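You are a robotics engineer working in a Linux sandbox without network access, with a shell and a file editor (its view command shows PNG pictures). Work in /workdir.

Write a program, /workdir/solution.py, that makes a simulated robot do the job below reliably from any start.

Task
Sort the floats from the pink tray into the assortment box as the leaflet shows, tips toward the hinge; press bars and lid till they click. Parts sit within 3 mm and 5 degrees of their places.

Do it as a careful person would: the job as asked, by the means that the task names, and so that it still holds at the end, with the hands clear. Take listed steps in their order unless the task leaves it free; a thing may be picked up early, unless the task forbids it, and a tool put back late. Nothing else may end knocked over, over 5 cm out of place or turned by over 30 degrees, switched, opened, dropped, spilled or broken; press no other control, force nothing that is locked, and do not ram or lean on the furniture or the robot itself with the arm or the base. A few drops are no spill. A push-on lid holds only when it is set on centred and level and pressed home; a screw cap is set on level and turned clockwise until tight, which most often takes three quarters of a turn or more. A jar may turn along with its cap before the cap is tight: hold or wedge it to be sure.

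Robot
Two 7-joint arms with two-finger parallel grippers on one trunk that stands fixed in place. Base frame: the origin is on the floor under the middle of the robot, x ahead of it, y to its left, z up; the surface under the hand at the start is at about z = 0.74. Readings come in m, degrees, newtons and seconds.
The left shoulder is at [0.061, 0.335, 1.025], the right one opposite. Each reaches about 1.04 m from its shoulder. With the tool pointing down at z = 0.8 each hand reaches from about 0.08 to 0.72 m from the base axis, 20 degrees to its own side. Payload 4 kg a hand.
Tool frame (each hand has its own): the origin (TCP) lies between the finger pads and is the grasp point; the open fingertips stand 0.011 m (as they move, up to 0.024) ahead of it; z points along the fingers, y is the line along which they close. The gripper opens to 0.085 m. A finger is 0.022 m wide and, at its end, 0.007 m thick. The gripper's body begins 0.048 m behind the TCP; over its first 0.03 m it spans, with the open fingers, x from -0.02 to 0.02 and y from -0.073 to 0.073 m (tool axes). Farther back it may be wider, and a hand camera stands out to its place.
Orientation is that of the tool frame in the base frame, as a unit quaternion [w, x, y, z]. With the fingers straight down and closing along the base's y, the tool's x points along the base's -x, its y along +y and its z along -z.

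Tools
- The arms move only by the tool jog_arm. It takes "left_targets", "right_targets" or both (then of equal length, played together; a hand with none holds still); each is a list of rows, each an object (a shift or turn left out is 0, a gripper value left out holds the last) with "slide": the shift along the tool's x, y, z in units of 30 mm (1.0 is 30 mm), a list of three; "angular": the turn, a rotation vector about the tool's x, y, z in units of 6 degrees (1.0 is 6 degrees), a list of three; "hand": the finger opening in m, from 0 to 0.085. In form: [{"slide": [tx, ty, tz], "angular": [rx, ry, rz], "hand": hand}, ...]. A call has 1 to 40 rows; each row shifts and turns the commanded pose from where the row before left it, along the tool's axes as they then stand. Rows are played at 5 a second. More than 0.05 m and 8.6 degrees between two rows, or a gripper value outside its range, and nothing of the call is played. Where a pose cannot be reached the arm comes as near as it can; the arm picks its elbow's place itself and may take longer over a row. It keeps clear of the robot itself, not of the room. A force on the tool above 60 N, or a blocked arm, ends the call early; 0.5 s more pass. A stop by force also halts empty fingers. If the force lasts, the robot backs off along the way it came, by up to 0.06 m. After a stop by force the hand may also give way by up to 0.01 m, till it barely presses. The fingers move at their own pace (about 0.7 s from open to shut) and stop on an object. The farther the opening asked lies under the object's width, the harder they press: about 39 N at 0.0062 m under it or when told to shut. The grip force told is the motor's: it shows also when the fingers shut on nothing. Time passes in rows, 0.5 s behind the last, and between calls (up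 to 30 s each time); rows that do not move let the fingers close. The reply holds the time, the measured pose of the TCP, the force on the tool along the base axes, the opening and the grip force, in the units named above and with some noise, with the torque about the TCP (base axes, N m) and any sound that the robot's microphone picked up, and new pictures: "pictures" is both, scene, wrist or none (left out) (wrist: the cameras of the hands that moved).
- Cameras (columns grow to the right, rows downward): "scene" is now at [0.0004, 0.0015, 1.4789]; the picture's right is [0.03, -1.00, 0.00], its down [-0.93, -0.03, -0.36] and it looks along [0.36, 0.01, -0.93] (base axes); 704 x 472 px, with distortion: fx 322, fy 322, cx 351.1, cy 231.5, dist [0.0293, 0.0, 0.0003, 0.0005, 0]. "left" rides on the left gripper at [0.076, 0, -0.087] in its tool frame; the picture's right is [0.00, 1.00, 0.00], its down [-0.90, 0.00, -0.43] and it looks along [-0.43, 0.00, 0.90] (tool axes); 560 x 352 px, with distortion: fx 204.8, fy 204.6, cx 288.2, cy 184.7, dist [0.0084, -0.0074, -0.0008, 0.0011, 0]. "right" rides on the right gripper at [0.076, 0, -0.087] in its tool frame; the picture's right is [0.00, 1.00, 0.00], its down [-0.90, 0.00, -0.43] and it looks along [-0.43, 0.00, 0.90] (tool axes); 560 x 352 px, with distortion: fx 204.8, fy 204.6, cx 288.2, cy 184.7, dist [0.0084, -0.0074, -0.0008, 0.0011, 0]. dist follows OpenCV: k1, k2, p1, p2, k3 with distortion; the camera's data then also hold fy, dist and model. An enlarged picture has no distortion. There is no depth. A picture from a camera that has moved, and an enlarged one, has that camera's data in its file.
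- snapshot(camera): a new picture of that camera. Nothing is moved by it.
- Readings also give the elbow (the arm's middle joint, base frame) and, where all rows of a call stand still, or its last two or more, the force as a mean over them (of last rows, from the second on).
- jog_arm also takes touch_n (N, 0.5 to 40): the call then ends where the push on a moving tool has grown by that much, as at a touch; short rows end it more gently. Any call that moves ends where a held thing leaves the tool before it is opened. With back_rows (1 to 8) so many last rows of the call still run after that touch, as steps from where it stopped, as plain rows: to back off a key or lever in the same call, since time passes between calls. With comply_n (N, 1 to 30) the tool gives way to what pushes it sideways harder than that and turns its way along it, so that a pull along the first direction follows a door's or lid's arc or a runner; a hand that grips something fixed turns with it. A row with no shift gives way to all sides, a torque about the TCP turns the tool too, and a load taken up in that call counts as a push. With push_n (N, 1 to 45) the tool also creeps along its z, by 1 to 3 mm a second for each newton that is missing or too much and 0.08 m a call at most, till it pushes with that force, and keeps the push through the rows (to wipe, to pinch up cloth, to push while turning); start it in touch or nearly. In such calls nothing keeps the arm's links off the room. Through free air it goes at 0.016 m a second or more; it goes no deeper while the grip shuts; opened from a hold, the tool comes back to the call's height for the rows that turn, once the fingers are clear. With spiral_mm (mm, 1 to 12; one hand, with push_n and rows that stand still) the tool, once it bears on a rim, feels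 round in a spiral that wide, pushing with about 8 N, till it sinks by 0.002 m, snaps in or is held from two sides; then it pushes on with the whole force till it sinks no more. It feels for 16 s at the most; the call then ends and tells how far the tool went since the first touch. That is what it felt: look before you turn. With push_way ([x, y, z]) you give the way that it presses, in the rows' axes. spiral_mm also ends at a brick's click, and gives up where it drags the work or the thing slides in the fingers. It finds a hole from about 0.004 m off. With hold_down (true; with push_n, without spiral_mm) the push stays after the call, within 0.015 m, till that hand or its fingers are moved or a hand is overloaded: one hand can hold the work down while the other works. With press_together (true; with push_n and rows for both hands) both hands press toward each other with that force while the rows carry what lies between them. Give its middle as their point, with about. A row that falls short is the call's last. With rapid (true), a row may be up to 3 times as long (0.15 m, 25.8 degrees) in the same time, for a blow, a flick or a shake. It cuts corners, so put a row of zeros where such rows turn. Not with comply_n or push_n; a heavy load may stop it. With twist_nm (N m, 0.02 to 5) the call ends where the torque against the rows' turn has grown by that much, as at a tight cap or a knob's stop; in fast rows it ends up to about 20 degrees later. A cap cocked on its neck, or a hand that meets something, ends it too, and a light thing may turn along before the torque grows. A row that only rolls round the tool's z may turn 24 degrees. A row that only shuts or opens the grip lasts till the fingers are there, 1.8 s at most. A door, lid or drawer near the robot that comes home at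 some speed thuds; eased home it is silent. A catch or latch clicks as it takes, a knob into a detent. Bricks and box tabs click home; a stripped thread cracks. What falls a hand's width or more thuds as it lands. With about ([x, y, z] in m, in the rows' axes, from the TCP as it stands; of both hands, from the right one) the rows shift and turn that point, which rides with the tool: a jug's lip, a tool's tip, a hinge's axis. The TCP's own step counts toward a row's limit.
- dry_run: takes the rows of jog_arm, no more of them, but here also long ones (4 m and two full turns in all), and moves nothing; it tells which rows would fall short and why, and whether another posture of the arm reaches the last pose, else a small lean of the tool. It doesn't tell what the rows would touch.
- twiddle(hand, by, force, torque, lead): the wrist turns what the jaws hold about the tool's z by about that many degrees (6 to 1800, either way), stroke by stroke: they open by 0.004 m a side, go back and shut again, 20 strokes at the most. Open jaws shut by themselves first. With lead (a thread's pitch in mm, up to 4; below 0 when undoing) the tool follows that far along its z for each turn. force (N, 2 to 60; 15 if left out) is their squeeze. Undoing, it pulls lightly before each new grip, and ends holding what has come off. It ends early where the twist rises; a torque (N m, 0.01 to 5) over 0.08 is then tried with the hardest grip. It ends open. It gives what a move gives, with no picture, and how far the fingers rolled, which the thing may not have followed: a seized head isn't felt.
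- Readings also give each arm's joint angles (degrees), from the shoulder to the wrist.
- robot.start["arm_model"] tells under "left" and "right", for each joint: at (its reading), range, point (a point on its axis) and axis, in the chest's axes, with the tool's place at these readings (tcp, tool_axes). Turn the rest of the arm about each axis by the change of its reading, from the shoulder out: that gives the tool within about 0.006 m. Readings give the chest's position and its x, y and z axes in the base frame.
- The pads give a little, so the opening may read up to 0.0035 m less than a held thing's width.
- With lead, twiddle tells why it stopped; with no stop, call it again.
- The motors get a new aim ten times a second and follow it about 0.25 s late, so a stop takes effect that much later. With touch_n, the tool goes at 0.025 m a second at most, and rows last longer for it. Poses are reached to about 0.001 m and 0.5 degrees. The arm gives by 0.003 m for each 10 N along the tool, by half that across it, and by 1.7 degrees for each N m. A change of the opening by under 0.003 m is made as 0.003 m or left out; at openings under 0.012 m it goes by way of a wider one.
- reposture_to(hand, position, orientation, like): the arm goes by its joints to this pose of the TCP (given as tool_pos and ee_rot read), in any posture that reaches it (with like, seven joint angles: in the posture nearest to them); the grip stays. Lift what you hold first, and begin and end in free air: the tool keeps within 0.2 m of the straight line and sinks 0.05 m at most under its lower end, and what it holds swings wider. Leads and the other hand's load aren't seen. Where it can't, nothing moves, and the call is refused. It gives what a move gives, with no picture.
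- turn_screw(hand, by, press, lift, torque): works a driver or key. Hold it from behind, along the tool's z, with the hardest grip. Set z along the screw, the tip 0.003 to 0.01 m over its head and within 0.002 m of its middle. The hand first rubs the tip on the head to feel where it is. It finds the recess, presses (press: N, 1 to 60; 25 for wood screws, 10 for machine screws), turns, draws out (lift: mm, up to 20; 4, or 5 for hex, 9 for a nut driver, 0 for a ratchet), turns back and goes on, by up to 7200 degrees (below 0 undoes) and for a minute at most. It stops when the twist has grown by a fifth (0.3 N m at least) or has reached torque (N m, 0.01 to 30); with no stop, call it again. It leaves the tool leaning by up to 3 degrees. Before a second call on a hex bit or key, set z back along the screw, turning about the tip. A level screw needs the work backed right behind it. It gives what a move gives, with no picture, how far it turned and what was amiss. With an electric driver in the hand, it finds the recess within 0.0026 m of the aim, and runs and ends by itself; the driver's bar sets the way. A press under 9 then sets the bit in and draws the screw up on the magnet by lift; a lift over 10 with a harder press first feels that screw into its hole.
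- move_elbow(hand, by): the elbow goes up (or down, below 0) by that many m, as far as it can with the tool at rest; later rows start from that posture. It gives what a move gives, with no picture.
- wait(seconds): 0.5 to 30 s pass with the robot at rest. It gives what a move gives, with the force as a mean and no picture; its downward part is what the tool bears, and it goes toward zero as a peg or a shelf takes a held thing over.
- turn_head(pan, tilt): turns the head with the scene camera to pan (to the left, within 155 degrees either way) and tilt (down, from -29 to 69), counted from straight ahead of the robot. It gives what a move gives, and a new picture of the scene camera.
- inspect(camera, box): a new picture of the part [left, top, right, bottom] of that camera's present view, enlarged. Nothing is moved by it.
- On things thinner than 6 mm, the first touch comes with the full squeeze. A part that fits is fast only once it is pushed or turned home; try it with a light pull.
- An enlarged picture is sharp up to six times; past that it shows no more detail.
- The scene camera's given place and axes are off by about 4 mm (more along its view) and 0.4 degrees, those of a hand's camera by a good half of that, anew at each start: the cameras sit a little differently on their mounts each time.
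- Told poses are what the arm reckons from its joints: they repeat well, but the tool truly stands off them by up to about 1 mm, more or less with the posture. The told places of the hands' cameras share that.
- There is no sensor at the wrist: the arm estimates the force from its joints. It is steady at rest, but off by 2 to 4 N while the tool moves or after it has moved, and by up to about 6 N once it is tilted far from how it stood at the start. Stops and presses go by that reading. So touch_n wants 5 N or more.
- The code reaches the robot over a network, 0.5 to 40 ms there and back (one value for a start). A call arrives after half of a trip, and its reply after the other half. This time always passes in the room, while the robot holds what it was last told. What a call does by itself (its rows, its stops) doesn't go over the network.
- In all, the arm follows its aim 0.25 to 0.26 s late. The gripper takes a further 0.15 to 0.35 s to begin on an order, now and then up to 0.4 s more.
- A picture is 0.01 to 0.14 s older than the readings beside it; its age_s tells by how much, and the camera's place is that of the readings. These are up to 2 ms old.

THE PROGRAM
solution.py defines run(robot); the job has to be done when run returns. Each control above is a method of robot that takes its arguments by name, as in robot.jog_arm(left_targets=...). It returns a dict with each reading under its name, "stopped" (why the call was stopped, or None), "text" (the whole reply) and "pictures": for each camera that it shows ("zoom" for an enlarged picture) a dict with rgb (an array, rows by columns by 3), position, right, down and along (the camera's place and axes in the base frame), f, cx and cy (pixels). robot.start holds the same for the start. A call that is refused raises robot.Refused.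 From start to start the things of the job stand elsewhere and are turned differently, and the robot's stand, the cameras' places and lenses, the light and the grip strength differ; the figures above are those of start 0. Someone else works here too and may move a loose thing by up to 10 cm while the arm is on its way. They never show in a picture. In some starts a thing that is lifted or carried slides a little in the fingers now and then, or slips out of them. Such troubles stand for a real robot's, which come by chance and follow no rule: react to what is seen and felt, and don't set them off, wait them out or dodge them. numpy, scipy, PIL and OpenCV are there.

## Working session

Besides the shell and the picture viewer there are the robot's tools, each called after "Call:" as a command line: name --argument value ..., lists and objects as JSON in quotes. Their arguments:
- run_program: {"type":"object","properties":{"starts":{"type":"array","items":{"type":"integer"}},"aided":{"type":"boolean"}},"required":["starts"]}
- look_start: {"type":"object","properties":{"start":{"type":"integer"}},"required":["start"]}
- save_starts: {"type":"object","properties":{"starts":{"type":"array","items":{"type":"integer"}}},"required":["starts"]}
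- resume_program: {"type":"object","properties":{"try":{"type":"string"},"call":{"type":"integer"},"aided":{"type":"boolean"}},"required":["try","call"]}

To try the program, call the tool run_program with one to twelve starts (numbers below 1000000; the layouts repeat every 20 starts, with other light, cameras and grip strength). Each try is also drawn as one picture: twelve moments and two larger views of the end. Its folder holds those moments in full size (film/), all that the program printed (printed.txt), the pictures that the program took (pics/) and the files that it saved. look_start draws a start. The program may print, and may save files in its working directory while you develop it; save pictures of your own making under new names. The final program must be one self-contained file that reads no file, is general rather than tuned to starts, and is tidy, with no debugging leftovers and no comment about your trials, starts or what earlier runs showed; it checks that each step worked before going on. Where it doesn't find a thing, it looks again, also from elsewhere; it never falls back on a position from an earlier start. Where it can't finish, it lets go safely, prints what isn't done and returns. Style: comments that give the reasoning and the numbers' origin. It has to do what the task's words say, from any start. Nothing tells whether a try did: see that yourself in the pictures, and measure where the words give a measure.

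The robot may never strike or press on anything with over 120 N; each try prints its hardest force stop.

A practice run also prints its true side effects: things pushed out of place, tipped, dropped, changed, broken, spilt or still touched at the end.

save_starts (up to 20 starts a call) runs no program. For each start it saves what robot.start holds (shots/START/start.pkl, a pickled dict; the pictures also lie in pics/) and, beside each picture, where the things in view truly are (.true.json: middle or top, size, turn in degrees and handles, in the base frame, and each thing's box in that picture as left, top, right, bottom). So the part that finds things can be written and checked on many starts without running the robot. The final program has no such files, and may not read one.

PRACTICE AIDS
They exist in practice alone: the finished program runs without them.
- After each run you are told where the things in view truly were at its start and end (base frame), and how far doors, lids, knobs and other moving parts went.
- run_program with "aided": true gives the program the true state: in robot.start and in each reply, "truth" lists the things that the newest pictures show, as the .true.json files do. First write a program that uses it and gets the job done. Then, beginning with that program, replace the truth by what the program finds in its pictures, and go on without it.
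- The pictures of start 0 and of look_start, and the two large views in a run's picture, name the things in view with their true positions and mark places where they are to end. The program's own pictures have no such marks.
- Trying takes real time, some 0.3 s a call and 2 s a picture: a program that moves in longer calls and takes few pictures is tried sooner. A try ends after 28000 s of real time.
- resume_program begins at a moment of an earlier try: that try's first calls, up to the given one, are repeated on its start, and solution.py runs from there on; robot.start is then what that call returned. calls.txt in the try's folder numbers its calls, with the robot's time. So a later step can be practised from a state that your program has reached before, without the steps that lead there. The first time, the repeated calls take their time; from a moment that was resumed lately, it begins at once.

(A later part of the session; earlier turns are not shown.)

```bash
cd /workdir && cat src/55_grasp.py
```

```text
# ---------------------------------------------------------------- the hand's shape, and grasps

def fingertip(opening):
    """How far the fingertips stand ahead of the TCP; they swing back as they open."""
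    return np.interp(opening, (0.025, 0.04, 0.06, 0.075, 0.085), (0.024, 0.0224, 0.019, 0.015, 0.011))


def pointing_at(spot, opening=0):
    """The tool pose that has its fingertips on spot, fingers against spot's z."""
    return spot @ Pose(fingertip(opening) * Z, DOWN)


def clearance(tool, opening, points, load=None):
    """The least gaps from the points to the fingers (with the load's corners, if given) and to the rest.

    Each block (x from, to, |y| from, to, z of its front; mm) reaches back without end, so a pose that is
    clear can also be approached along the fingers.
    """
    w, tip = opening / 2 / MM, fingertip(opening) / MM
    fingers = [(-11, 11, w, w + 7.5, tip), (-7.5, 7.5, w, w + 13.5, tip - 7)]
    if load is not None:
        (x0, _, _), (x1, y1, z1) = load.min(0) / MM, load.max(0) / MM
        fingers.append((x0, x1, -99, max(y1, w + 7.5), z1))
    body = [(-19, 19, -99, w + 26, tip - 40), (-19, 19, -99, min(w + 45, 73), -35), (-20, 20, -99, 68, -50),
            (-42, 42, -99, 42, -75), (-56, 102, -99, 18, -76), (-45, 82, -99, 48, -132)]
    x, y, z = tool.inv()(points).T / MM
    y = np.abs(y)
    return [min(np.max([x0 - x, x - x1, y0 - y, y - y1, z - z1], 0).min(initial=99)
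                for x0, x1, y0, y1, z1 in blocks) * MM for blocks in (fingers, body)]


# tool is the tool's pose in the part's frame. A grasp that isn't firm serves only to move a part into the open.
Grasp = namedtuple("Grasp", "tool opening firm cost")
SNUG = 1.5 * MM  # the least gap between a pad and the part on the way down


@cache
def grasps(part):
    """Ways to take the part, cheapest first: the upright ones at its best hold, with room beside the pads."""
    (_, side, height), found = part.half, []
    for (rank, (along, turn)), roll, pitch, gap in product(enumerate(part.holds), (0, 6, -6, 14, -14, 24, -24),
                                                           (0, 12, -12, 28, -28, 45, -45), (6 * MM, 3 * MM, SNUG)):
        axes = Pose(along * MM * X, rot(part.tilt * Y) @ rot(roll * X) @ rot(pitch * Y) @ rot(turn * Z) @ DOWN)
        # Leaning lowers a corner of a fingertip, which has to stay above what the part lies on.
        dip = np.abs(np.sin(np.radians([roll, pitch]))) @ (side + SNUG + 7 * MM, 10 * MM)
        depth = min(part.bite - height, height - 0.5 * MM - dip)
        firm = pitch == 0 and abs(roll) <= 6 if part in FLOATS else roll == 0 and abs(pitch) <= 12
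        if depth > 2 * MM - height:
            cost = rank + abs(roll) / 2 + abs(pitch) / 3 + 0.6 * (6 - gap / MM) + 15 * (not firm)
            found.append(Grasp(axes.backed(fingertip(2 * side) - depth), 2 * (side + gap), firm, cost))
    return sorted(found, key=lambda grasp: grasp.cost)


# ---------------------------------------------------------------- what is where

class Bench:
    """All that has been seen on the table."""

    def __init__(self):
        self.box = self.tray = self.board = None
        self.lid_open, self.shaken = True, False
        self.tall, self.loose, self.done = [], [], []
        self.vacated = []  # parts as they lay before they were taken: free spots with room for the hand
        self.snags = []  # where the fingertips were when a grasp failed
        self.doubts = []  # where a part seemed to lie that then could not be taken
        self.misses = Counter()  # how often each kind was searched for in vain

    @property
    def todo(self):
        return [place for place in PLACES if place not in self.done]

    def creep_ahead(self, part):
        """How far the bars that are still to be snapped on, and the lid, will turn a placed part."""
        return part.creep * (1 + sum(place in KEEPERS for place in self.todo))

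    def note_box(self, pose):
        """Pressing shifts the box by up to 3 mm. Anything more was a push, which may have thrown the floats."""
        rim = corners(*BOX_HALF)
        if any(place in CRADLES for place in self.done):
            self.shaken |= norm(pose(rim) - self.box(rim)).max() > 4 * MM
        self.box = pose

    def fixtures(self):
        """Points of the box, its lid and the parts in place."""
        if self.box is None:
            return np.zeros((0, 3))
        placed = [place.pose(place.part.surface) for place in self.done]
        return self.box(np.concatenate([BOX_POINTS] + [LID_POINTS] * self.lid_open + placed))

    def obstacles(self, but=None):
        """Points of all that is known, but for a part that is to be taken and whatever else it was mistaken for."""
        own = spine(but.part, but.pose) if but else []
        loose = [thing.pose(thing.part.surface) for thing in self.loose if overlap(thing, own, 8 * MM) < 0.5]
        tray = [self.tray(TRAY_POINTS)] if self.tray else []
        board = [self.board(wall(corners(*BOARD_HALF), [0]))] if self.board else []
        return np.concatenate([self.fixtures()] + self.tall + loose + tray + board)

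    def ground(self, point):
        """The height of what lies under point."""
        floors = (self.box, BOX_HALF, FLOOR), (self.tray, TRAY_HALF, TRAY_FLOOR), (self.board, BOARD_HALF, BOARD_TOP)
        return next((z for frame, half, z in floors if frame and within(frame, half, point)), TABLE)

    def sure(self, part):
        """The score from which a sighting counts. It is lowered when the whole table showed no better one."""
        return part.sure * (1 - 0.08 * min(self.misses[part.name], 3))

    def is_loose(self, thing):
        """Whether a sighting is more than a likeness that a label or the parts in place give."""
        placed = [spine(part, self.box @ pose) for part, pose in self.done if type(part) is type(thing.part)]
        if overlap(thing, placed, 6 * MM) > 0.6 or all(part.name != thing.part.name for part, _ in self.todo):
            return False
        if thing.part in FLOATS:
            on_label, across = overlap(thing, self.box(LABEL_SPINES), 7 * MM) > 0.5, overlap(thing, placed, 3 * MM) > 0
            return thing.score > max(0.72 * on_label, 0.62 * across)
        alike = [spine(part, self.box @ pose) for part, pose in self.done if part.name == thing.part.name]
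        return overlap(thing, alike, 0.025) < 0.6

    def note(self, things, centre, radius):
        """Takes in fresh sightings, which replace all older ones within radius; returns the loose ones."""
        def among(thing, others):
            return any(thing.part.name == part.name and norm(thing.pose.p - pose.p) < 0.011 for part, pose, _ in others)

        fresh = []
        for thing in sorted(things, key=lambda thing: -thing.score):
            if thing.score > self.sure(thing.part) and self.is_loose(thing) and not among(thing, fresh):
                fresh.append(thing)
        self.loose = fresh + [old for old in self.loose if self.is_loose(old)
                              and norm((old.pose.p - centre)[:2]) > radius and not among(old, fresh)]
        return fresh

    def cradle_of(self, thing):
        """The open place between whose ribs a float already lies the right way round, or None."""
        for place in self.todo:
            seat = self.box @ place.pose
            if (place in CRADLES and place.part is thing.part and within(seat, (0.02, 4 * MM), thing.pose.p)
                    and abs(wrap(thing.pose.yaw - seat.yaw)) < 30):
                return place
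        return None

    def plan_grasp(self, arm, thing, shift=0 * X, limit=60):
        """The cheapest grasp within reach that costs less than limit, or None. Grazing a neighbour costs."""
        pose, points, cheapest = thing.pose.moved(shift), self.obstacles(but=thing), None
        points = points[norm(points - pose.p) < 0.2 + thing.part.half[0] / 2]
        for grasp in grasps(thing.part):
            if grasp.cost >= limit:
                break
            tool, swept = pose @ grasp.tool, corners(0.011, grasp.opening / 2, [fingertip(grasp.opening)])
            fingers, body = clearance(tool, grasp.opening, points, swept)
            failed = sum(norm(tool(fingertip(0) * Z) - snag) < 0.012 for snag in self.snags)
            cost = grasp.cost + 8 * max(0, 1 - fingers / MM) + 15 * failed
            if cost < limit and fingers > -3 * MM and body > 4 * MM and arm.reaches(tool, tool.backed(HOVER)):
                cheapest, limit = grasp._replace(cost=cost), cost
        return cheapest

    def plan_drag(self, arm, thing):
        """Where to set the shut fingertips on a hemmed-in part, and the least shift that frees it; or None."""
        part, pose, points = thing.part, thing.pose, self.obstacles(but=thing)
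        heights = pose(part.surface)[:, 2]
        beside = points[(points[:, 2] > heights.min()) & (points[:, 2] < heights.max() + 0.012)]

        def met(shift):
            return np.all(np.abs(pose.moved(shift).inv()(beside)[:, :2]) < part.half[:2] - 3 * MM, axis=1).sum()

        for distance, turn in product((0.012, 0.025, 0.05, 0.08, 0.11, 0.15), (90, -90, 0, 180, 5, -5, 175, -175)):
            shift = distance * rot((pose.yaw + turn) * Z)[:, 0]
            way = np.linspace(0 * X, shift, 25)
            # The tray stands close to the table's front edge.
            overhangs = (pose.p + shift)[0] < min(pose.p[0], (self.tray or self.box).p[0] - TRAY_HALF[0] + 0.015)
            blocked = max(map(met, way)) > met(0 * X) + 1
            if overhangs or blocked or not self.plan_grasp(arm, thing, shift, 40 if part in FLOATS else 20):
                continue
            spots = (0,) if abs(turn) == 90 else (0, 0.4, -0.4, 0.8, -0.8)
            for aside, lean, along, spin in product((0, 6, -6), (0, 15, -15, 30, -30), spots, (90, -90, 0, 180)):
                top = level(pose(part.half * (along, 0, 1) + aside * MM * Y), pose.yaw)
                tool = pointing_at(top.turned(lean * X).turned(spin * Z))
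                if (all(min(clearance(tool.moved(step + 7 * MM * Z), 0, points)) > MM for step in way[::6])
                        and arm.reaches(tool.backed(HOVER), tool.moved(shift))):
                    return tool, shift
        return None

    def plan_rest(self, arm):
        """Where to lay the held part down: the roomiest level spot that one of its sort was taken from."""
        part, points = arm.part, self.obstacles()
        spots = [(level(old.pose.p + (part.half - old.part.half) * Z, old.pose.yaw + turn).turned(-part.tilt * Y),
                  abs(old.pose.R[2, 0] - np.sin(np.radians(old.part.tilt))))
                 for old in self.vacated if type(old.part) is type(part) for turn in (0, 180)]
        # Failing that, the bare table beyond the board on the right.
        spare = level((self.box.p[0], self.box.p[1] - 0.48, TABLE + part.half[2]), 0)

        def cost(option):
            spot, slope = option
            tool = spot @ arm.taken.inv()
            room = min(0.01, *clearance(tool, arm.width, points, arm.taken(part.surface)))
            return 2 * (not arm.reaches(tool)) - 100 * room + 5 * slope + abs(wrap(tool.yaw - arm.pose.yaw)) / 1000

        return min(spots + [(spare, 0.15)], key=cost)[0]

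    def plan_seat(self, arm, place):
        """The held part's pose in the box: the way round that keeps the hand clear and shows it the labels."""
        def cost(seat):
            tool = self.box @ seat @ arm.held.inv()
            cramped = min(clearance(tool, arm.width + 4 * MM, self.fixtures())) < 0
            return norm((tool @ MOUNT).p - self.box(-0.04 * Y)) + cramped + 2 * (not arm.reaches(tool))

        # A float that rests tilted comes to lie ahead of where it is let go, by about 0.1 mm a degree.
        part = place.part
        aim = (place.pose @ Pose(-0.1 * MM * part.tilt * X)).moved(part.drop * Z)
        return min((aim.turned((turn - self.creep_ahead(part)) * Z) for turn in part.turns), key=cost)
```

```bash
cd /workdir && cat src/60_job.py | head -330
```

```text
# ---------------------------------------------------------------- getting about and looking

class Worker:
    """Both arms and the head: moves that keep clear of the bench, and the looks that fill it in."""

    def __init__(self, robot):
        self.robot, self.bench = robot, Bench()
        self.arms = self.left, self.right = Arm(robot, "left"), Arm(robot, "right")
        self.arm = self.right  # the one at work; the other is parked
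        self.skew = np.zeros(3)  # from where the scene camera shows things to where the hands find them
        self.gains = np.ones(3)  # the scene camera's white balance

    def other(self, arm):
        return self.right if arm is self.left else self.left

    def arm_for(self, part, point):
        """Floats are the left arm's and blocks the right one's, unless they lie beyond the box."""
        divide = self.bench.box.p[1] + (-0.13 if part in FLOATS else 0.13)
        return self.left if point[1] > divide else self.right

    def travel(self, arm, goal, opening=None):
        """Draws back along the fingers, crosses at the lowest clear height and goes in along the fingers."""
        arm.straighten()
        width = max(arm.width, opening or 0)
        load = corners(0.011, width / 2, [0.024])
        if arm.part:
            load = np.r_[load, arm.held(corners(*arm.part.half[:2], (-arm.part.half[2], arm.part.half[2])))]
        points = self.bench.obstacles()
        points = np.r_[points, points[points[:, 2] > TABLE + 0.09] + 0.02 * Z]  # lid and tub are crossed at speed
        lowest = TABLE + 0.05 + load[:, 2].max() if self.bench.box else TABLE + 0.25
        end = None
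        for height in np.linspace(lowest, TABLE + 0.25, 10):
            start, above = (pose.backed(max(0, (pose.p[2] - height) / pose.R[2, 2])) for pose in (arm.aim, goal))
            end = above if end is None or arm.reaches(above) else end
            spin = arm.spin_to(start, end)
            near = points[points[:, 2] > height - 0.08]
            if all(min(clearance(pose, width, near, load)) > 8 * MM for pose in arm.line(start, end, 0.015, spin)):
                break
        if norm(start.p - arm.aim.p) > 2 * MM:
            arm.follow(arm.line(arm.aim, start, 0.03))
        # The doubled row keeps the lagging arm from cutting the corner.
        arm.follow(arm.line(arm.aim, end, spin=spin) + [end] + arm.line(end, goal, 0.025), opening)
        arm.settle(goal)
        if opening is not None and abs(arm.width - opening) > 1.5 * MM:
            arm.grip(opening)

    def park(self, arm):
        if norm(arm.pose.p - arm.parking.p) > 0.01:
            self.travel(arm, arm.parking)

    def go(self, arm, goal, opening=None):
        self.park(self.other(arm))
        self.arm = arm
        self.travel(arm, goal, opening)

    def peer(self, arm, target, half, height):
        """A view of the patch round target, by the hand from about that height; target's x is the camera's side."""
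        points = self.bench.obstacles()
        for rise, lean, turn in product((0, 0.05, 0.1), (0, -20, 20), (0, 180, 90, -90)):
            # The picture ends 15 degrees ahead of the camera, and the fingers begin 29 degrees behind it.
            front, rear = np.tan(np.radians([15, 29])) * (height + rise - MOUNT.p[2]) - half[turn % 180 > 0]
            ahead = max(-front, rear) - MOUNT.p[0]
            pose = level(target.p, target.yaw + turn).turned(lean * Y) @ Pose((ahead, 0, height + rise), DOWN)
            sight = np.linspace((pose @ MOUNT).p, target.p, 30)[:-5, None]
            hidden = any(norm(tall - sight).min() < 0.02 for tall in self.bench.tall) and not rise
            if not hidden and min(clearance(pose, arm.width, points)) > 0.012 and arm.reaches(pose):
                self.go(arm, pose)
                return arm.look(target(corners(*half)))
        raise Trouble(f"no hand can look at {target.p.round(2)}")

    def calibrate(self, arm):
        """Measures the camera's mount at the parking place, turning the hand till the background suits."""
        results = []
        for turn in (0, 40, 80, 120):
            self.travel(arm, arm.parking.turned(-arm.sign * turn * Z), WIDE)
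            results.append(arm.calibrate())
            if results[-1][0] > 0.95:
                break
        share, mount = max(results, key=lambda result: result[0])
        if share > 0.75:
            arm.mount = mount

    def overviews(self):
        """Views of the whole table, each with the patch it shows: three by the head, then by the hands."""
        for arm in self.arms:
            self.park(arm)
        scene, views = View(self.robot.turn_head(pan=0, tilt=60)["pictures"]["scene"]), []
        for y in (0.04, 0.38, -0.3):
            centre, half = np.array([0.49, y, TABLE]), (0.3, 0.29)
            window = scene.window(centre + corners(*half), scene.pose)
            view = View(self.robot.inspect(camera="scene", box=window)["pictures"]["zoom"], self.gains)
            view.pose = view.pose.moved(self.skew)
            views.append((view, centre, half))
        self.bench.board = find_board(*views[-1]) or self.bench.board
        yield views
        for y, x in product((0.04, 0.26, 0.48, -0.18, -0.4), (0.38, 0.6)):
            centre, half = np.array([x, y, TABLE]), (0.19, 0.19)
            yield [(self.peer(self.left if y > 0 else self.right, Pose(centre), half, 0.3), centre, half)]

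    def find_box(self):
        """Finds the box, and with it the tray, the board, the tub and the loose dividers and bars."""
        bench = self.bench
        for views in self.overviews():
            boxes = [fit_box(patch[0], rough) for patch in views for rough in spot_box(*patch)]
            if boxes and best(boxes).score > 1.5:
                break
        else:
            raise Trouble("the box is nowhere to be seen")
        rough = best(boxes).pose
        bench.note_box(rough)
        if len(views) > 1 and views[0][0].shows(rough(FLOOR_GRID)).all():
            self.gains *= views[0][0].balance(rough(FLOOR_GRID), FLOOR_TINT)
        self.view_box(self.right, search=False)
        shift = bench.box.p - rough.p
        self.skew = self.skew + shift
        for view, centre, half in views:
            view.pose = view.pose.moved(shift)
            bench.tray = find_tray(view, centre, half) or bench.tray
            bench.note(find_blocks(view, centre, half), centre, 0)
        bench.board = find_board(*views[-1])
        # The tub stands behind the parts on the right; the box and the floor are pale too, so they are left out.
        bench.tall = find_tall(views[-1][0], bench.box.at_height(TABLE).p + (0.25, -0.36, 0), (0.2, 0.2))

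    def view_box(self, arm, x=0, search=True):
        """Measures the box from over its front half at x, where neither fingers nor dividers hide anything."""
        bench = self.bench
        for height in (0.13, 0.25):
            self.go(arm, bench.box @ level((x, 0.05, height + 0.1 * (arm.part in (LONG, SHORT))), -90) @ Pose(R=DOWN))
            view = arm.look(bench.box(corners(height, 0.75 * height)))
            found = fit_box(view, bench.box)
            if found.score < 1.5:
                roughs = spot_box(view, bench.box.at_height(TABLE).p, (0.25, 0.25))
                found = best([found] + [fit_box(view, rough) for rough in roughs])
            # One label confirms that it stands where it stood; a new place takes two.
            if found.score > (0.7 if norm(found.pose.p - bench.box.p) < 8 * MM else 1.5):
                bench.note_box(found.pose)
                arm.gains *= view.balance(bench.box(FLOOR_GRID), FLOOR_TINT)
                return view
        if not search:
            raise Trouble("the box is not where it seemed to be")
        self.find_box()
        return self.view_box(arm, x, search=False)

    def view_tray(self):
        """Measures the tray from its side away from the box, looking under the lid; returns the floats seen."""
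        bench, overviews = self.bench, self.overviews()
        for _ in range(14):
            if bench.tray:
                centre, half = bench.tray.at_height(TABLE).p, (0.17, 0.17)
                view = self.peer(self.left, level(centre, 90), half, 0.27)
                bench.tray = find_tray(view, centre, (0.3, 0.3))
                if bench.tray and norm((bench.tray.p - centre)[:2]) < 0.025:
                    return bench.note(find_floats(view, centre, half), centre, 0.16)
            else:
                bench.tray = next(filter(None, (find_tray(*patch) for patch in next(overviews, []))), None)
        raise Trouble("the tray is nowhere to be seen")


# ---------------------------------------------------------------- the job

# Offsets in the box's frame that are tried in turn where a part catches; the notches have 1 mm of play.
OFFSETS = [rot(turn * Z) @ (-size * MM * Y)
           for size, first in ((0.7, 0), (1, 45), (1.4, 0)) for turn in range(first, 360, 90)]


class Job(Worker):
    """The leaflet's steps, each with its check and another attempt if that fails."""

    def __init__(self, robot):
        super().__init__(robot)
        self.tries = Counter()
        self.tray_home, self.lid_swung = None, False

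    def work(self):
        for arm in self.arms:
            self.persist(self.calibrate, arm)
        self.persist(self.find_box)
        self.persist(self.view_box, self.left)  # for its camera's white balance
        while self.bench.lid_open:
            while self.bench.todo:
                self.persist(self.install, self.bench.todo[0])
            self.persist(self.close_lid)
        self.persist(self.return_tray)

    def persist(self, step, *arguments):
        """Repeats a step until it works; each step has so many attempts over the whole job."""
        while self.tries[step, arguments] < 10:
            self.tries[step, arguments] += 1
            try:
                return step(*arguments)
            except (Trouble, self.robot.Refused, ValueError) as trouble:  # the last from a degenerate fit
                print(f"Trying again: {trouble}.")
        raise Trouble("a step keeps failing")

    def retire(self, arm):
        if arm.part:
            self.put_back(arm)
        self.park(arm)

    def finish(self):
        """Puts back whatever is still held, clears the hands and tells what isn't done."""
        for arm in (self.arm, self.other(self.arm)):
            try:
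                self.persist(self.retire, arm)
            except Trouble as trouble:
                print(f"The {arm.side} hand could not be cleared: {trouble}.")
        left = [place.part.name for place in self.bench.todo] + ["lid"] * self.bench.lid_open
        print("Not done: " + ", ".join(left) if left else "The box is filled and shut.")

    # ---- the tray

    def clear_tray(self):
        """Draws the tray out from under or beside the open lid until the hand has room over every float.

        Returns whether it had to.
        """
        bench = self.bench
        for draws in range(3):
            floats = [thing for thing in self.view_tray() if within(bench.tray, TRAY_HALF, thing.pose.p)]
            self.tray_home = self.tray_home or bench.tray
            away = bench.tray.R[:, 1] * np.sign(bench.tray.R[:, 1] @ (bench.tray.p - bench.box.p))
            hands, lid = [thing.pose @ grasps(thing.part)[0].tool for thing in floats], bench.box(LID_POINTS)
            # Beyond 0.17 m from its first place the tray would overhang the table's edge.
            room, shift = 0.15 - (bench.tray.p - self.tray_home.p) @ away, 0
            while shift < room and any(min(clearance(hand.moved(shift * away), 0.03, lid)) < 0 for hand in hands):
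                shift += 0.01
            if shift == 0:
                break
            self.draw_tray((shift + 0.02) * away)
        return draws > 0

    def draw_tray(self, shift):
        """Draws the tray sideways with the spread fingers just inside its leading wall."""
        bench, opening = self.bench, 0.075
        ahead = level(bench.tray.p, heading(shift)).at_height(TRAY_FLOOR + 3 * MM)
        points = bench.obstacles()
        spots = [pointing_at(ahead @ level((0.107, y, 0), turn), opening)
                 for y in (0, 0.012, -0.012, 0.024, -0.024) for turn in (0, 180)]
        tool = max(spots, key=lambda spot: min(4 * MM, *clearance(spot, opening, points)))
        self.go(self.left, tool.backed(HOVER), opening)
        self.left.feel(tool, 3 * MM)
        if self.left.pose.p[2] < tool.p[2] + 4 * MM:
            self.left.feel(self.left.aim.moved(shift), 2 * MM, 15)  # slowly, or the floats would roll
            bench.tray = bench.tray.moved((self.left.pose.p - tool.p) * (1, 1, 0))
        self.left.move(self.left.aim.moved(0.05 * Z - 4 * MM * unit(shift)), 0.01)

    def return_tray(self):
        """Draws the tray back to its first place, or as near as it goes without touching the box."""
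        bench = self.bench
        if norm(bench.tray.p - self.tray_home.p) < 0.015:
            return
        for _ in range(3):
            self.view_tray()
            axis = bench.tray.R[:, 1]
            shift = axis * ((self.tray_home.p - bench.tray.p) @ axis)
            rim = bench.box(wall(corners(*BOX_HALF), [0]))
            while norm(shift) > 0.01 and any(within(bench.tray.moved(shift), TRAY_HALF + 0.012, p) for p in rim):
                shift -= 4 * MM * unit(shift)
            if norm(shift) < 0.015:
                return
            self.draw_tray(shift)
        raise Trouble("the tray is not back in its place")

    # ---- fetching a part

    def searches(self, part):
        """Ever wider looks for a part; after each the bench knows more."""
        bench = self.bench
        yield
        if part in FLOATS:
            self.clear_tray()
            yield
        for views in self.overviews():
            for view, centre, half in views:
                bench.note((find_floats if part in FLOATS else find_blocks)(view, centre, half), centre, 0)
            yield

    def locate(self, place):
        """A loose part for this place as seen from near by: the arm over it, the sighting and the view."""
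        bench, part = self.bench, place.part

        def doubts(thing):
            return sum(norm(thing.pose.p - point) < 0.02 for point in bench.doubts)

        def effort(thing):
            """Strays in the box come first, since they are in the way; then the easiest to take."""
            if within(bench.box, BOX_HALF, thing.pose.p):
                return doubts(thing), 0, norm(thing.pose.p - bench.box(place.pose.p))
            grasp = bench.plan_grasp(self.arm_for(part, thing.pose.p), thing)
            return doubts(thing), 1, (grasp.cost if grasp else 99) - 10 * thing.score

        # The more often a sighting has come to nothing, the wider the look before it is tried again.
        for stage, _ in enumerate(self.searches(part)):
            while known := [thing for thing in bench.loose if thing.part.name == part.name and doubts(thing) <= stage]:
                rough = min(known, key=effort)
                bench.loose.remove(rough)
                arm, length = self.arm_for(part, rough.pose.p), part.half[0] + 0.04
                # From its side its height and slope show; first from the side that turns the wrist less.
                outward = heading(rough.pose.p - arm.pivots[0])
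                across = outward + wrap(rough.pose.yaw + 90 - outward, 180) + 180 * doubts(rough)
                view = self.peer(arm, level(rough.pose.p, across), (0.045, length), 0.13)
                centre, half = rough.pose.at_height(TABLE).p, (length + 0.03,) * 2
                seen = bench.note((find_floats if part in FLOATS else find_blocks)(view, centre, half), centre, 0.025)
                if seen := [thing for thing in seen if thing.part.name == part.name]:
                    return arm, min(seen, key=lambda thing: norm(thing.pose.p - centre)), view
                bench.doubts.append(rough.pose.p)
        bench.misses[part.name] += 1
        raise Trouble(f"no loose {part.name} is to be seen")

    def pick(self, place):
        """Grips a loose part for this place where it lies; returns the arm, the sighting and the grasp."""
        bench = self.bench
        arm, thing, far = self.locate(place)
        part, grasp = thing.part, bench.plan_grasp(arm, thing)
        bench.doubts.append(thing.pose.p)
        if grasp is None:
            if not (part in FLOATS and bench.ground(thing.pose.p) == TRAY_FLOOR and self.clear_tray()):
                self.drag(arm, thing)
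            raise Trouble(f"there was no room to take the {part.name}")
        self.go(arm, (thing.pose @ grasp.tool).backed(HOVER), grasp.opening)
        bench.loose.remove(thing)
        # A second look tells that it is still there and, together with the first, how high it lies.
        near = arm.look(thing.pose(corners(part.half[0] + 0.012, 0.025, (-part.half[2], part.half[2]))))
        pose = part.fit([far, near], thing.pose, (2, 2, 5 if part in FLOATS else 2, 0.2, 3, 3)).pose
        if part in FLOATS:
            resting = part.lying(pose, bench.ground(pose.p))
            if abs(resting.p[2] - pose.p[2]) < 3.5 * MM:
                pose = resting
```

```bash
cd /workdir && cat src/60_job.py | tail -n +331
```

```text
        thing = part.fit([near], pose, (0.5, 1, 0, 0, 0, 1))
        if thing.score < 0.85 * bench.sure(part) or not bench.is_loose(thing):
            raise Trouble(f"the {part.name} is no longer where it was")
        if part in FLOATS or abs(thing.pose.R[2, 1]) < 0.1:
            thing = thing._replace(pose=thing.pose.unrolled())
        tool = (thing.pose @ grasp.tool).backed(-7 * MM * part.flat)
        if bench.cradle_of(thing):
            # Fingertips that end at its widest line stay off its neighbours and off the cradle's ribs.
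            tool = tool.backed(part.bite - part.radius)
            arm.grip(2 * (part.radius + SNUG))
        if arm.feel(tool, 3 * MM) or not grasp.firm:
            # A fingertip that stands on something beside the part may get past closer in,
            # and leaning pads that shut in one go would flick the part away.
            arm.follow([arm.aim.backed(2 * MM)])
            arm.grip(2 * (part.half[1] + SNUG))
            if arm.feel(tool, 1.5 * MM) and not part.flat:
                arm.follow([arm.aim.backed(0.5 * MM)])
        try:
            arm.take(part, part.top_left([far, near], thing.pose) if part.flat else thing.pose)
        except Trouble:
            bench.snags.append(tool(fingertip(0) * Z))
            bench.loose.append(thing)
            raise
        bench.doubts.pop()
        return arm, thing, grasp

    def drag(self, arm, thing):
        """Draws a hemmed-in part into the open. The fingertips cling to it better than what it lies on."""
        if plan := self.bench.plan_drag(arm, thing):
            tool, shift = plan
            self.go(arm, tool.backed(HOVER), 0)
            if arm.feel(tool.backed(-5 * MM)) and arm.pose.p[2] < tool.p[2] + 6 * MM:
                # A float rolls out from under the fingertips, so it gets a short stroke that eases off.
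                rolls = thing.part in FLOATS
                shift = 0.02 * unit(shift) + 3 * MM * Z if rolls else shift
                pressing = {} if rolls else {"push_n": 6, "comply_n": 15}
                arm.follow(arm.line(arm.aim, arm.aim.moved(shift), 4 * MM), **pressing)
                arm.rebase()
            arm.move(arm.aim.backed(HOVER), 8 * MM)
            self.bench.note([thing._replace(pose=thing.pose.moved(shift))], thing.pose.p, 0.01)

    def put_back(self, arm):
        """Lays the held part down in the open, where it can be taken well."""
        spot = self.bench.plan_rest(arm)
        tool = spot @ arm.taken.inv()
        self.go(arm, tool.moved(HOVER * Z))
        self.feel_down(arm, tool)
        self.bench.loose.append(Thing(arm.part, spot, 1))
        arm.let_go()

    def hand_over(self, giver):
        """Rights a fallen part: the hands lean toward each other, and the other one takes it by its top."""
        bench, taker, fallen = self.bench, self.other(giver), giver.part
        part = next(block for block in (LONG, SHORT, BAR) if block.fallen is fallen)
        self.measure_load(giver)
        held = giver.held.turned(-90 * X)
        grasp = max(grasps(part)[:2], key=lambda grasp: norm((held @ grasp.tool).p))
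        # The part's top faces the taker's side, 45 degrees up, and the giver's fingers are square to it.
        top, fingers = unit(Z + taker.sign * Y), -unit(Z + giver.sign * Y)
        points = bench.obstacles()
        for z, y, x in product((0.11, 0.17, 0.24), (-0.2, -0.1, 0), (0.05, 0, 0.1)):
            meeting = Pose((bench.box.p[0] + x, y, TABLE + z), np.c_[np.cross(fingers, top), fingers, top])
            give, take = meeting @ held.inv(), meeting @ grasp.tool
            if (giver.reaches(give, give.backed(0.05)) and taker.reaches(take, take.backed(0.05))
                    and min(clearance(give, 0.04, points, held(part.surface)) + clearance(take, 0.04, points)) > 0.015):
                break
        self.go(giver, give)
        self.travel(taker, take.backed(0.05), grasp.opening + 8 * MM)
        self.arm = taker
        taker.feel(take, 4 * MM)
        taker.take(part, meeting)
        giver.let_go()
        self.go(taker, level(bench.box(0.13 * Z), taker.pose.yaw) @ Pose(R=DOWN))
        return taker

    def measure_load(self, arm):
        """Measures how the part sits in the fingers, as it may have slid or swung between the pads."""
        part = arm.part
        view = arm.look((arm.pose @ arm.held)(corners(part.half[0] + 0.015, 0.02, (-part.half[2], part.half[2]))))
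        arm.held = view.tool.inv() @ part.fit_held(view, view.tool @ arm.held).pose

    # ---- setting it in place

    def install(self, place):
        bench, part, arm = self.bench, place.part, self.left if self.left.part else self.right
        if not arm.part and self.tries[self.install, (place,)] > 1:
            self.check_box(place, strays=True)
            if bench.todo[:1] != [place]:
                return
        if not arm.part:
            arm, thing, grasp = self.pick(place)
            if cradle := bench.cradle_of(thing):
                self.set_straight(arm, cradle)
                return self.check_box(cradle)
            arm.move(arm.aim.backed(HOVER) if part in FLOATS else arm.aim.moved(HOVER * Z), 8 * MM)
            if not grasp.firm:
                return self.put_back(arm)
            if thing.part is part and not within(bench.box, BOX_HALF + 0.02, thing.pose.p):
                bench.vacated.append(thing)
        if arm.part is not part:
            arm = self.hand_over(arm)
        self.insert(arm, place)
        if part in FLOATS:
            return self.check_box(place)
        (self.snap_bar if part is BAR else self.seat_divider)(arm, place)
        bench.done.append(place)
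        if part is BAR:
            self.check_box(place)

    def set_straight(self, arm, place):
        """Shifts a float within its cradle, without lifting it, as a bar may lie over it."""
        self.measure_load(arm)
        goal = self.bench.box @ self.bench.plan_seat(arm, place) @ arm.held.inv()
        arm.feel(goal.at_height(arm.pose.p[2] + 0.3 * MM), MM, 10)
        arm.trim(goal)
        arm.let_go()

    def insert(self, arm, place):
        """Lowers the held part into its place and lets go once it is felt to be all the way down."""
        bench, seat = self.bench, self.bench.plan_seat(arm, place)
        # The part hovers with its underside 15 mm over the rim, and is aimed finely just over its guides.
        above = RIM + 0.015 - (seat.p[2] - place.part.half[2])
        stretch = above - 0.011 if place.part in (LONG, SHORT) else 0.012
        for last in (False, True):
            self.go(arm, (bench.box @ seat @ arm.held.inv()).moved(above * Z))
            # Box and load are measured from this one spot, so that the errors of arm and camera cancel.
            # Little of the labels shows from here, which serves only if the box is about where it was.
            found = fit_box(arm.look(bench.box(LABELS[:, None] + corners(0.035, 0.015)).reshape(-1, 3)), bench.box)
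            if found.score > 0.3 and norm(found.pose(LABELS) - bench.box(LABELS)).max() < 3.5 * MM:
                bench.box = found.pose
                break
            if not last:
                self.view_box(arm)
        if bench.shaken:
            self.put_back(arm)
            raise Trouble("the box has been moved")
        self.measure_load(arm)
        goal = bench.box @ seat @ arm.held.inv()
        arm.move(goal.moved(above * Z), 5 * MM)
        if not arm.feel(goal.moved(stretch * Z), 4 * MM):
            arm.trim(goal)
        if not self.feel_down(arm, goal):
            # Catching may have swung it in the fingers, so it is taken afresh.
            arm.move(arm.aim.at_height(goal.p[2] + above + 0.02), 8 * MM)
            self.put_back(arm)
            raise Trouble(f"the {place.part.name} does not go down into its place")
        arm.let_go()

    def feel_down(self, arm, goal):
        """Where the part catches, tries a little to each side, and goes on from where it got deeper."""
        aim, lowest = goal, np.inf
        while True:
            touched = arm.feel(aim.moved(-0.5 * MM * Z), 1.5 * MM)
            height = arm.pose.p[2] - goal.p[2]
            # Fingertips on a cradle's ribs stop it up to 3 mm high; a bar on its pins' tops stands 7 mm high.
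            if height < 4.5 * MM or not touched:
                return True
            if height < lowest - 3 * MM:
                lowest, centre, offsets = height, aim, list(OFFSETS)
            if not offsets:
                return False
            aim = centre.moved(self.bench.box.R @ offsets.pop(0))
            lifted = aim.moved((height + 2.5 * MM) * Z)
            arm.follow([arm.aim.moved(2.5 * MM * Z), lifted, lifted])
            arm.trim(lifted)

    def press(self, arm, spot, highest, forces):
        """Presses on spot with shut fingertips, harder and harder until something clicks.

        Returns whether it did, and how far above spot the fingertips ended. What is met higher than
        highest is not in its place, and is not pressed.
        """
        tool = pointing_at(spot)
        self.go(arm, tool.backed(highest + 0.015), 0)
        arm.heard = ""
        # The force is only estimated and may jump in free air, so an early touch has to be felt twice.
        if any(arm.feel(tool.backed(-5 * MM)) and arm.pose.p[2] - tool.p[2] < highest for _ in range(2)):
            for force in forces:
                if not arm.clicked:
                    arm.jog([{}] * 6, push_n=force)
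        height = arm.pose.p[2] - tool.p[2]
        arm.move(arm.aim.moved(0.03 * Z), 6 * MM)
        return arm.clicked, height

    def top_of(self, arm, place):
        """The middle of a placed part's top, turned as the hand now is."""
        return level(self.bench.box(place.pose(place.part.half * Z)), arm.pose.yaw)

    def seat_divider(self, arm, place):
        _, height = self.press(arm, self.top_of(arm, place), 0.012, [12])
        if abs(height) > 2.5 * MM:
            raise Trouble(f"the {place.part.name} is not down in its slots")

    def snap_bar(self, arm, place):
        early = arm.clicked
        clicked, height = self.press(arm, self.top_of(arm, place), 3.5 * MM, (15, 28, 38, 45))
        if not (early or clicked) and not -2.5 * MM < height < 0.5 * MM:
            self.bench.loose.append(Thing(BAR, self.bench.box @ place.pose, 1))
            raise Trouble("the keeper bar has not snapped onto its pins")

    def check_box(self, newest, strays=False):
        """Checks the newest part's side of the box, and after a mishap the other side too."""
        side = 1 if newest.pose.p[0] > 0 else -1
        self.check_side(side, newest, strays)
        if self.bench.shaken or strays:
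            self.bench.shaken = False
            self.check_side(-side, newest, strays)

    def check_side(self, side, newest, strays):
        """Looks whether the floats on one side lie in their places, and if need be for strays.

        The view is from over that side, since a float's slope would else pass for a turn.
        """
        bench = self.bench
        view = self.view_box(self.arm, side * SECTIONS[1, 0])
        for place in [place for place in CRADLES if place in bench.done + [newest] and place.pose.p[0] * side > 0]:
            seat = bench.box @ place.pose
            found = place.part.fit([view], seat, (2, 1.5, 0, 0, 0, 4))
            error = seat.inv() @ found.pose
            # It may yet roll to either side of its cradle, and a tilted float veers like a cone as it does.
            rolls = np.array([-0.8 * MM, 0.8 * MM, error.p[1]]) - error.p[1]
            yaw = np.abs(error.yaw + bench.creep_ahead(place.part) + place.part.tilt * rolls / place.part.radius).max()
            # The task allows 3 mm and 5 degrees, of which the picture takes half a degree; 2 mm back, its butt
            # lies on the end stop. A margin is kept, unless setting it straight does not help.
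            leeway = max(0.8 if place in bench.done else 0.7, self.tries[self.install, (place,)] / 6)
            off = max(norm(error.p) / (3 * MM), -error.p[0] / (2 * MM), (yaw + 0.5) / 5)
            good = bool(found.score > 0.45 and off < leeway)
            bench.done = [other for other in bench.done if other is not place] + [place] * good
            strays = strays or not (good or self.arm.part is place.part)
        if strays:
            centre = bench.box.at_height(TABLE).p
            bench.note(find_floats(view, centre, (0.13, 0.13)) + find_blocks(view, centre, (0.15, 0.15)), centre, 0)

    # ---- the lid

    def lid_way(self, x, turn, first_lean):
        """Tool poses and openings that swing the lid's free edge down between the parted fingers.

        The hinge has no friction: the rear finger lifts the lid, the gap is narrow where it tips over,
        and the front finger lowers it. The lifting pad rises faster than the edge, as its friction would
        else jam the lid and drag the box. The hand leans forward at the end, to keep the rear finger off it.
        """
        poses, openings = [], []
        for angle in np.arange(LID_OPEN, 7, -2.5):
            opening, shift, depth, lean = (np.interp(angle, (10, 50, 75, 100, 125, 135), values) for values in (
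                (50, 40, 26, 26, 44, 50), (20, 15, 8, -8, -17, -20), (14, 14, 16, 16, 23, 27),
                (20, 15, first_lean, first_lean, first_lean, first_lean)))
            edge = Pose(lid_pose(angle)((x, -LID_LENGTH, 3 * MM)), rot(lean * X))
            poses.append(pointing_at(self.bench.box @ edge @ level((0, shift * MM, -depth * MM), turn), opening * MM))
            openings.append(opening * MM)
        return poses, openings

    def close_lid(self):
        bench = self.bench
        ways = []
        for lean, arm, x, turn in product((0, 6, 12, 20), (self.arm, self.other(self.arm)), (0.05, -0.05), (0, 180)):
            poses, _ = self.lid_way(x, turn, lean)
            if arm.reaches(poses[0].backed(0.07), *poses[::10]):
                ways.append((lean, arm, x, turn))
        if not ways:
            raise Trouble("the lid's edge is out of reach")
        lean, arm, x, turn = ways[(self.tries[self.close_lid, ()] - 1) % len(ways)]
        self.view_box(arm)
        if bench.shaken and not self.lid_swung:
            self.check_box(PLACES[-1])
            if bench.todo:
                return
        poses, openings = self.lid_way(x, turn, lean)
        astride = poses[0].moved(8 * MM * bench.box.R[:, 1])
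        self.go(arm, astride.backed(0.045), openings[0])
        if arm.feel(astride, 3 * MM):
            raise Trouble("the fingers did not go round the lid's edge")
        self.lid_swung = True
        arm.follow(poses, openings)
        arm.move(arm.aim.moved(-0.012 * bench.box.R[:, 1]), MM)
        arm.move(arm.aim.backed(0.03), 0.01)
        # The latch is in the middle of the front wall; the shut lid's top is 38 mm over the floor.
        clicked, height = self.press(arm, bench.box @ level((0, -0.076, 0.038), turn), 0.016, (12, 22, 32, 45))
        if not clicked and not -3 * MM < height < MM:
            raise Trouble("the lid has not clicked shut")
        bench.lid_open = False


def run(robot):
    job = Job(robot)
    try:
        job.work()
    except Trouble as trouble:
        print(f"Giving up: {trouble}.")
    finally:
        job.finish()
```

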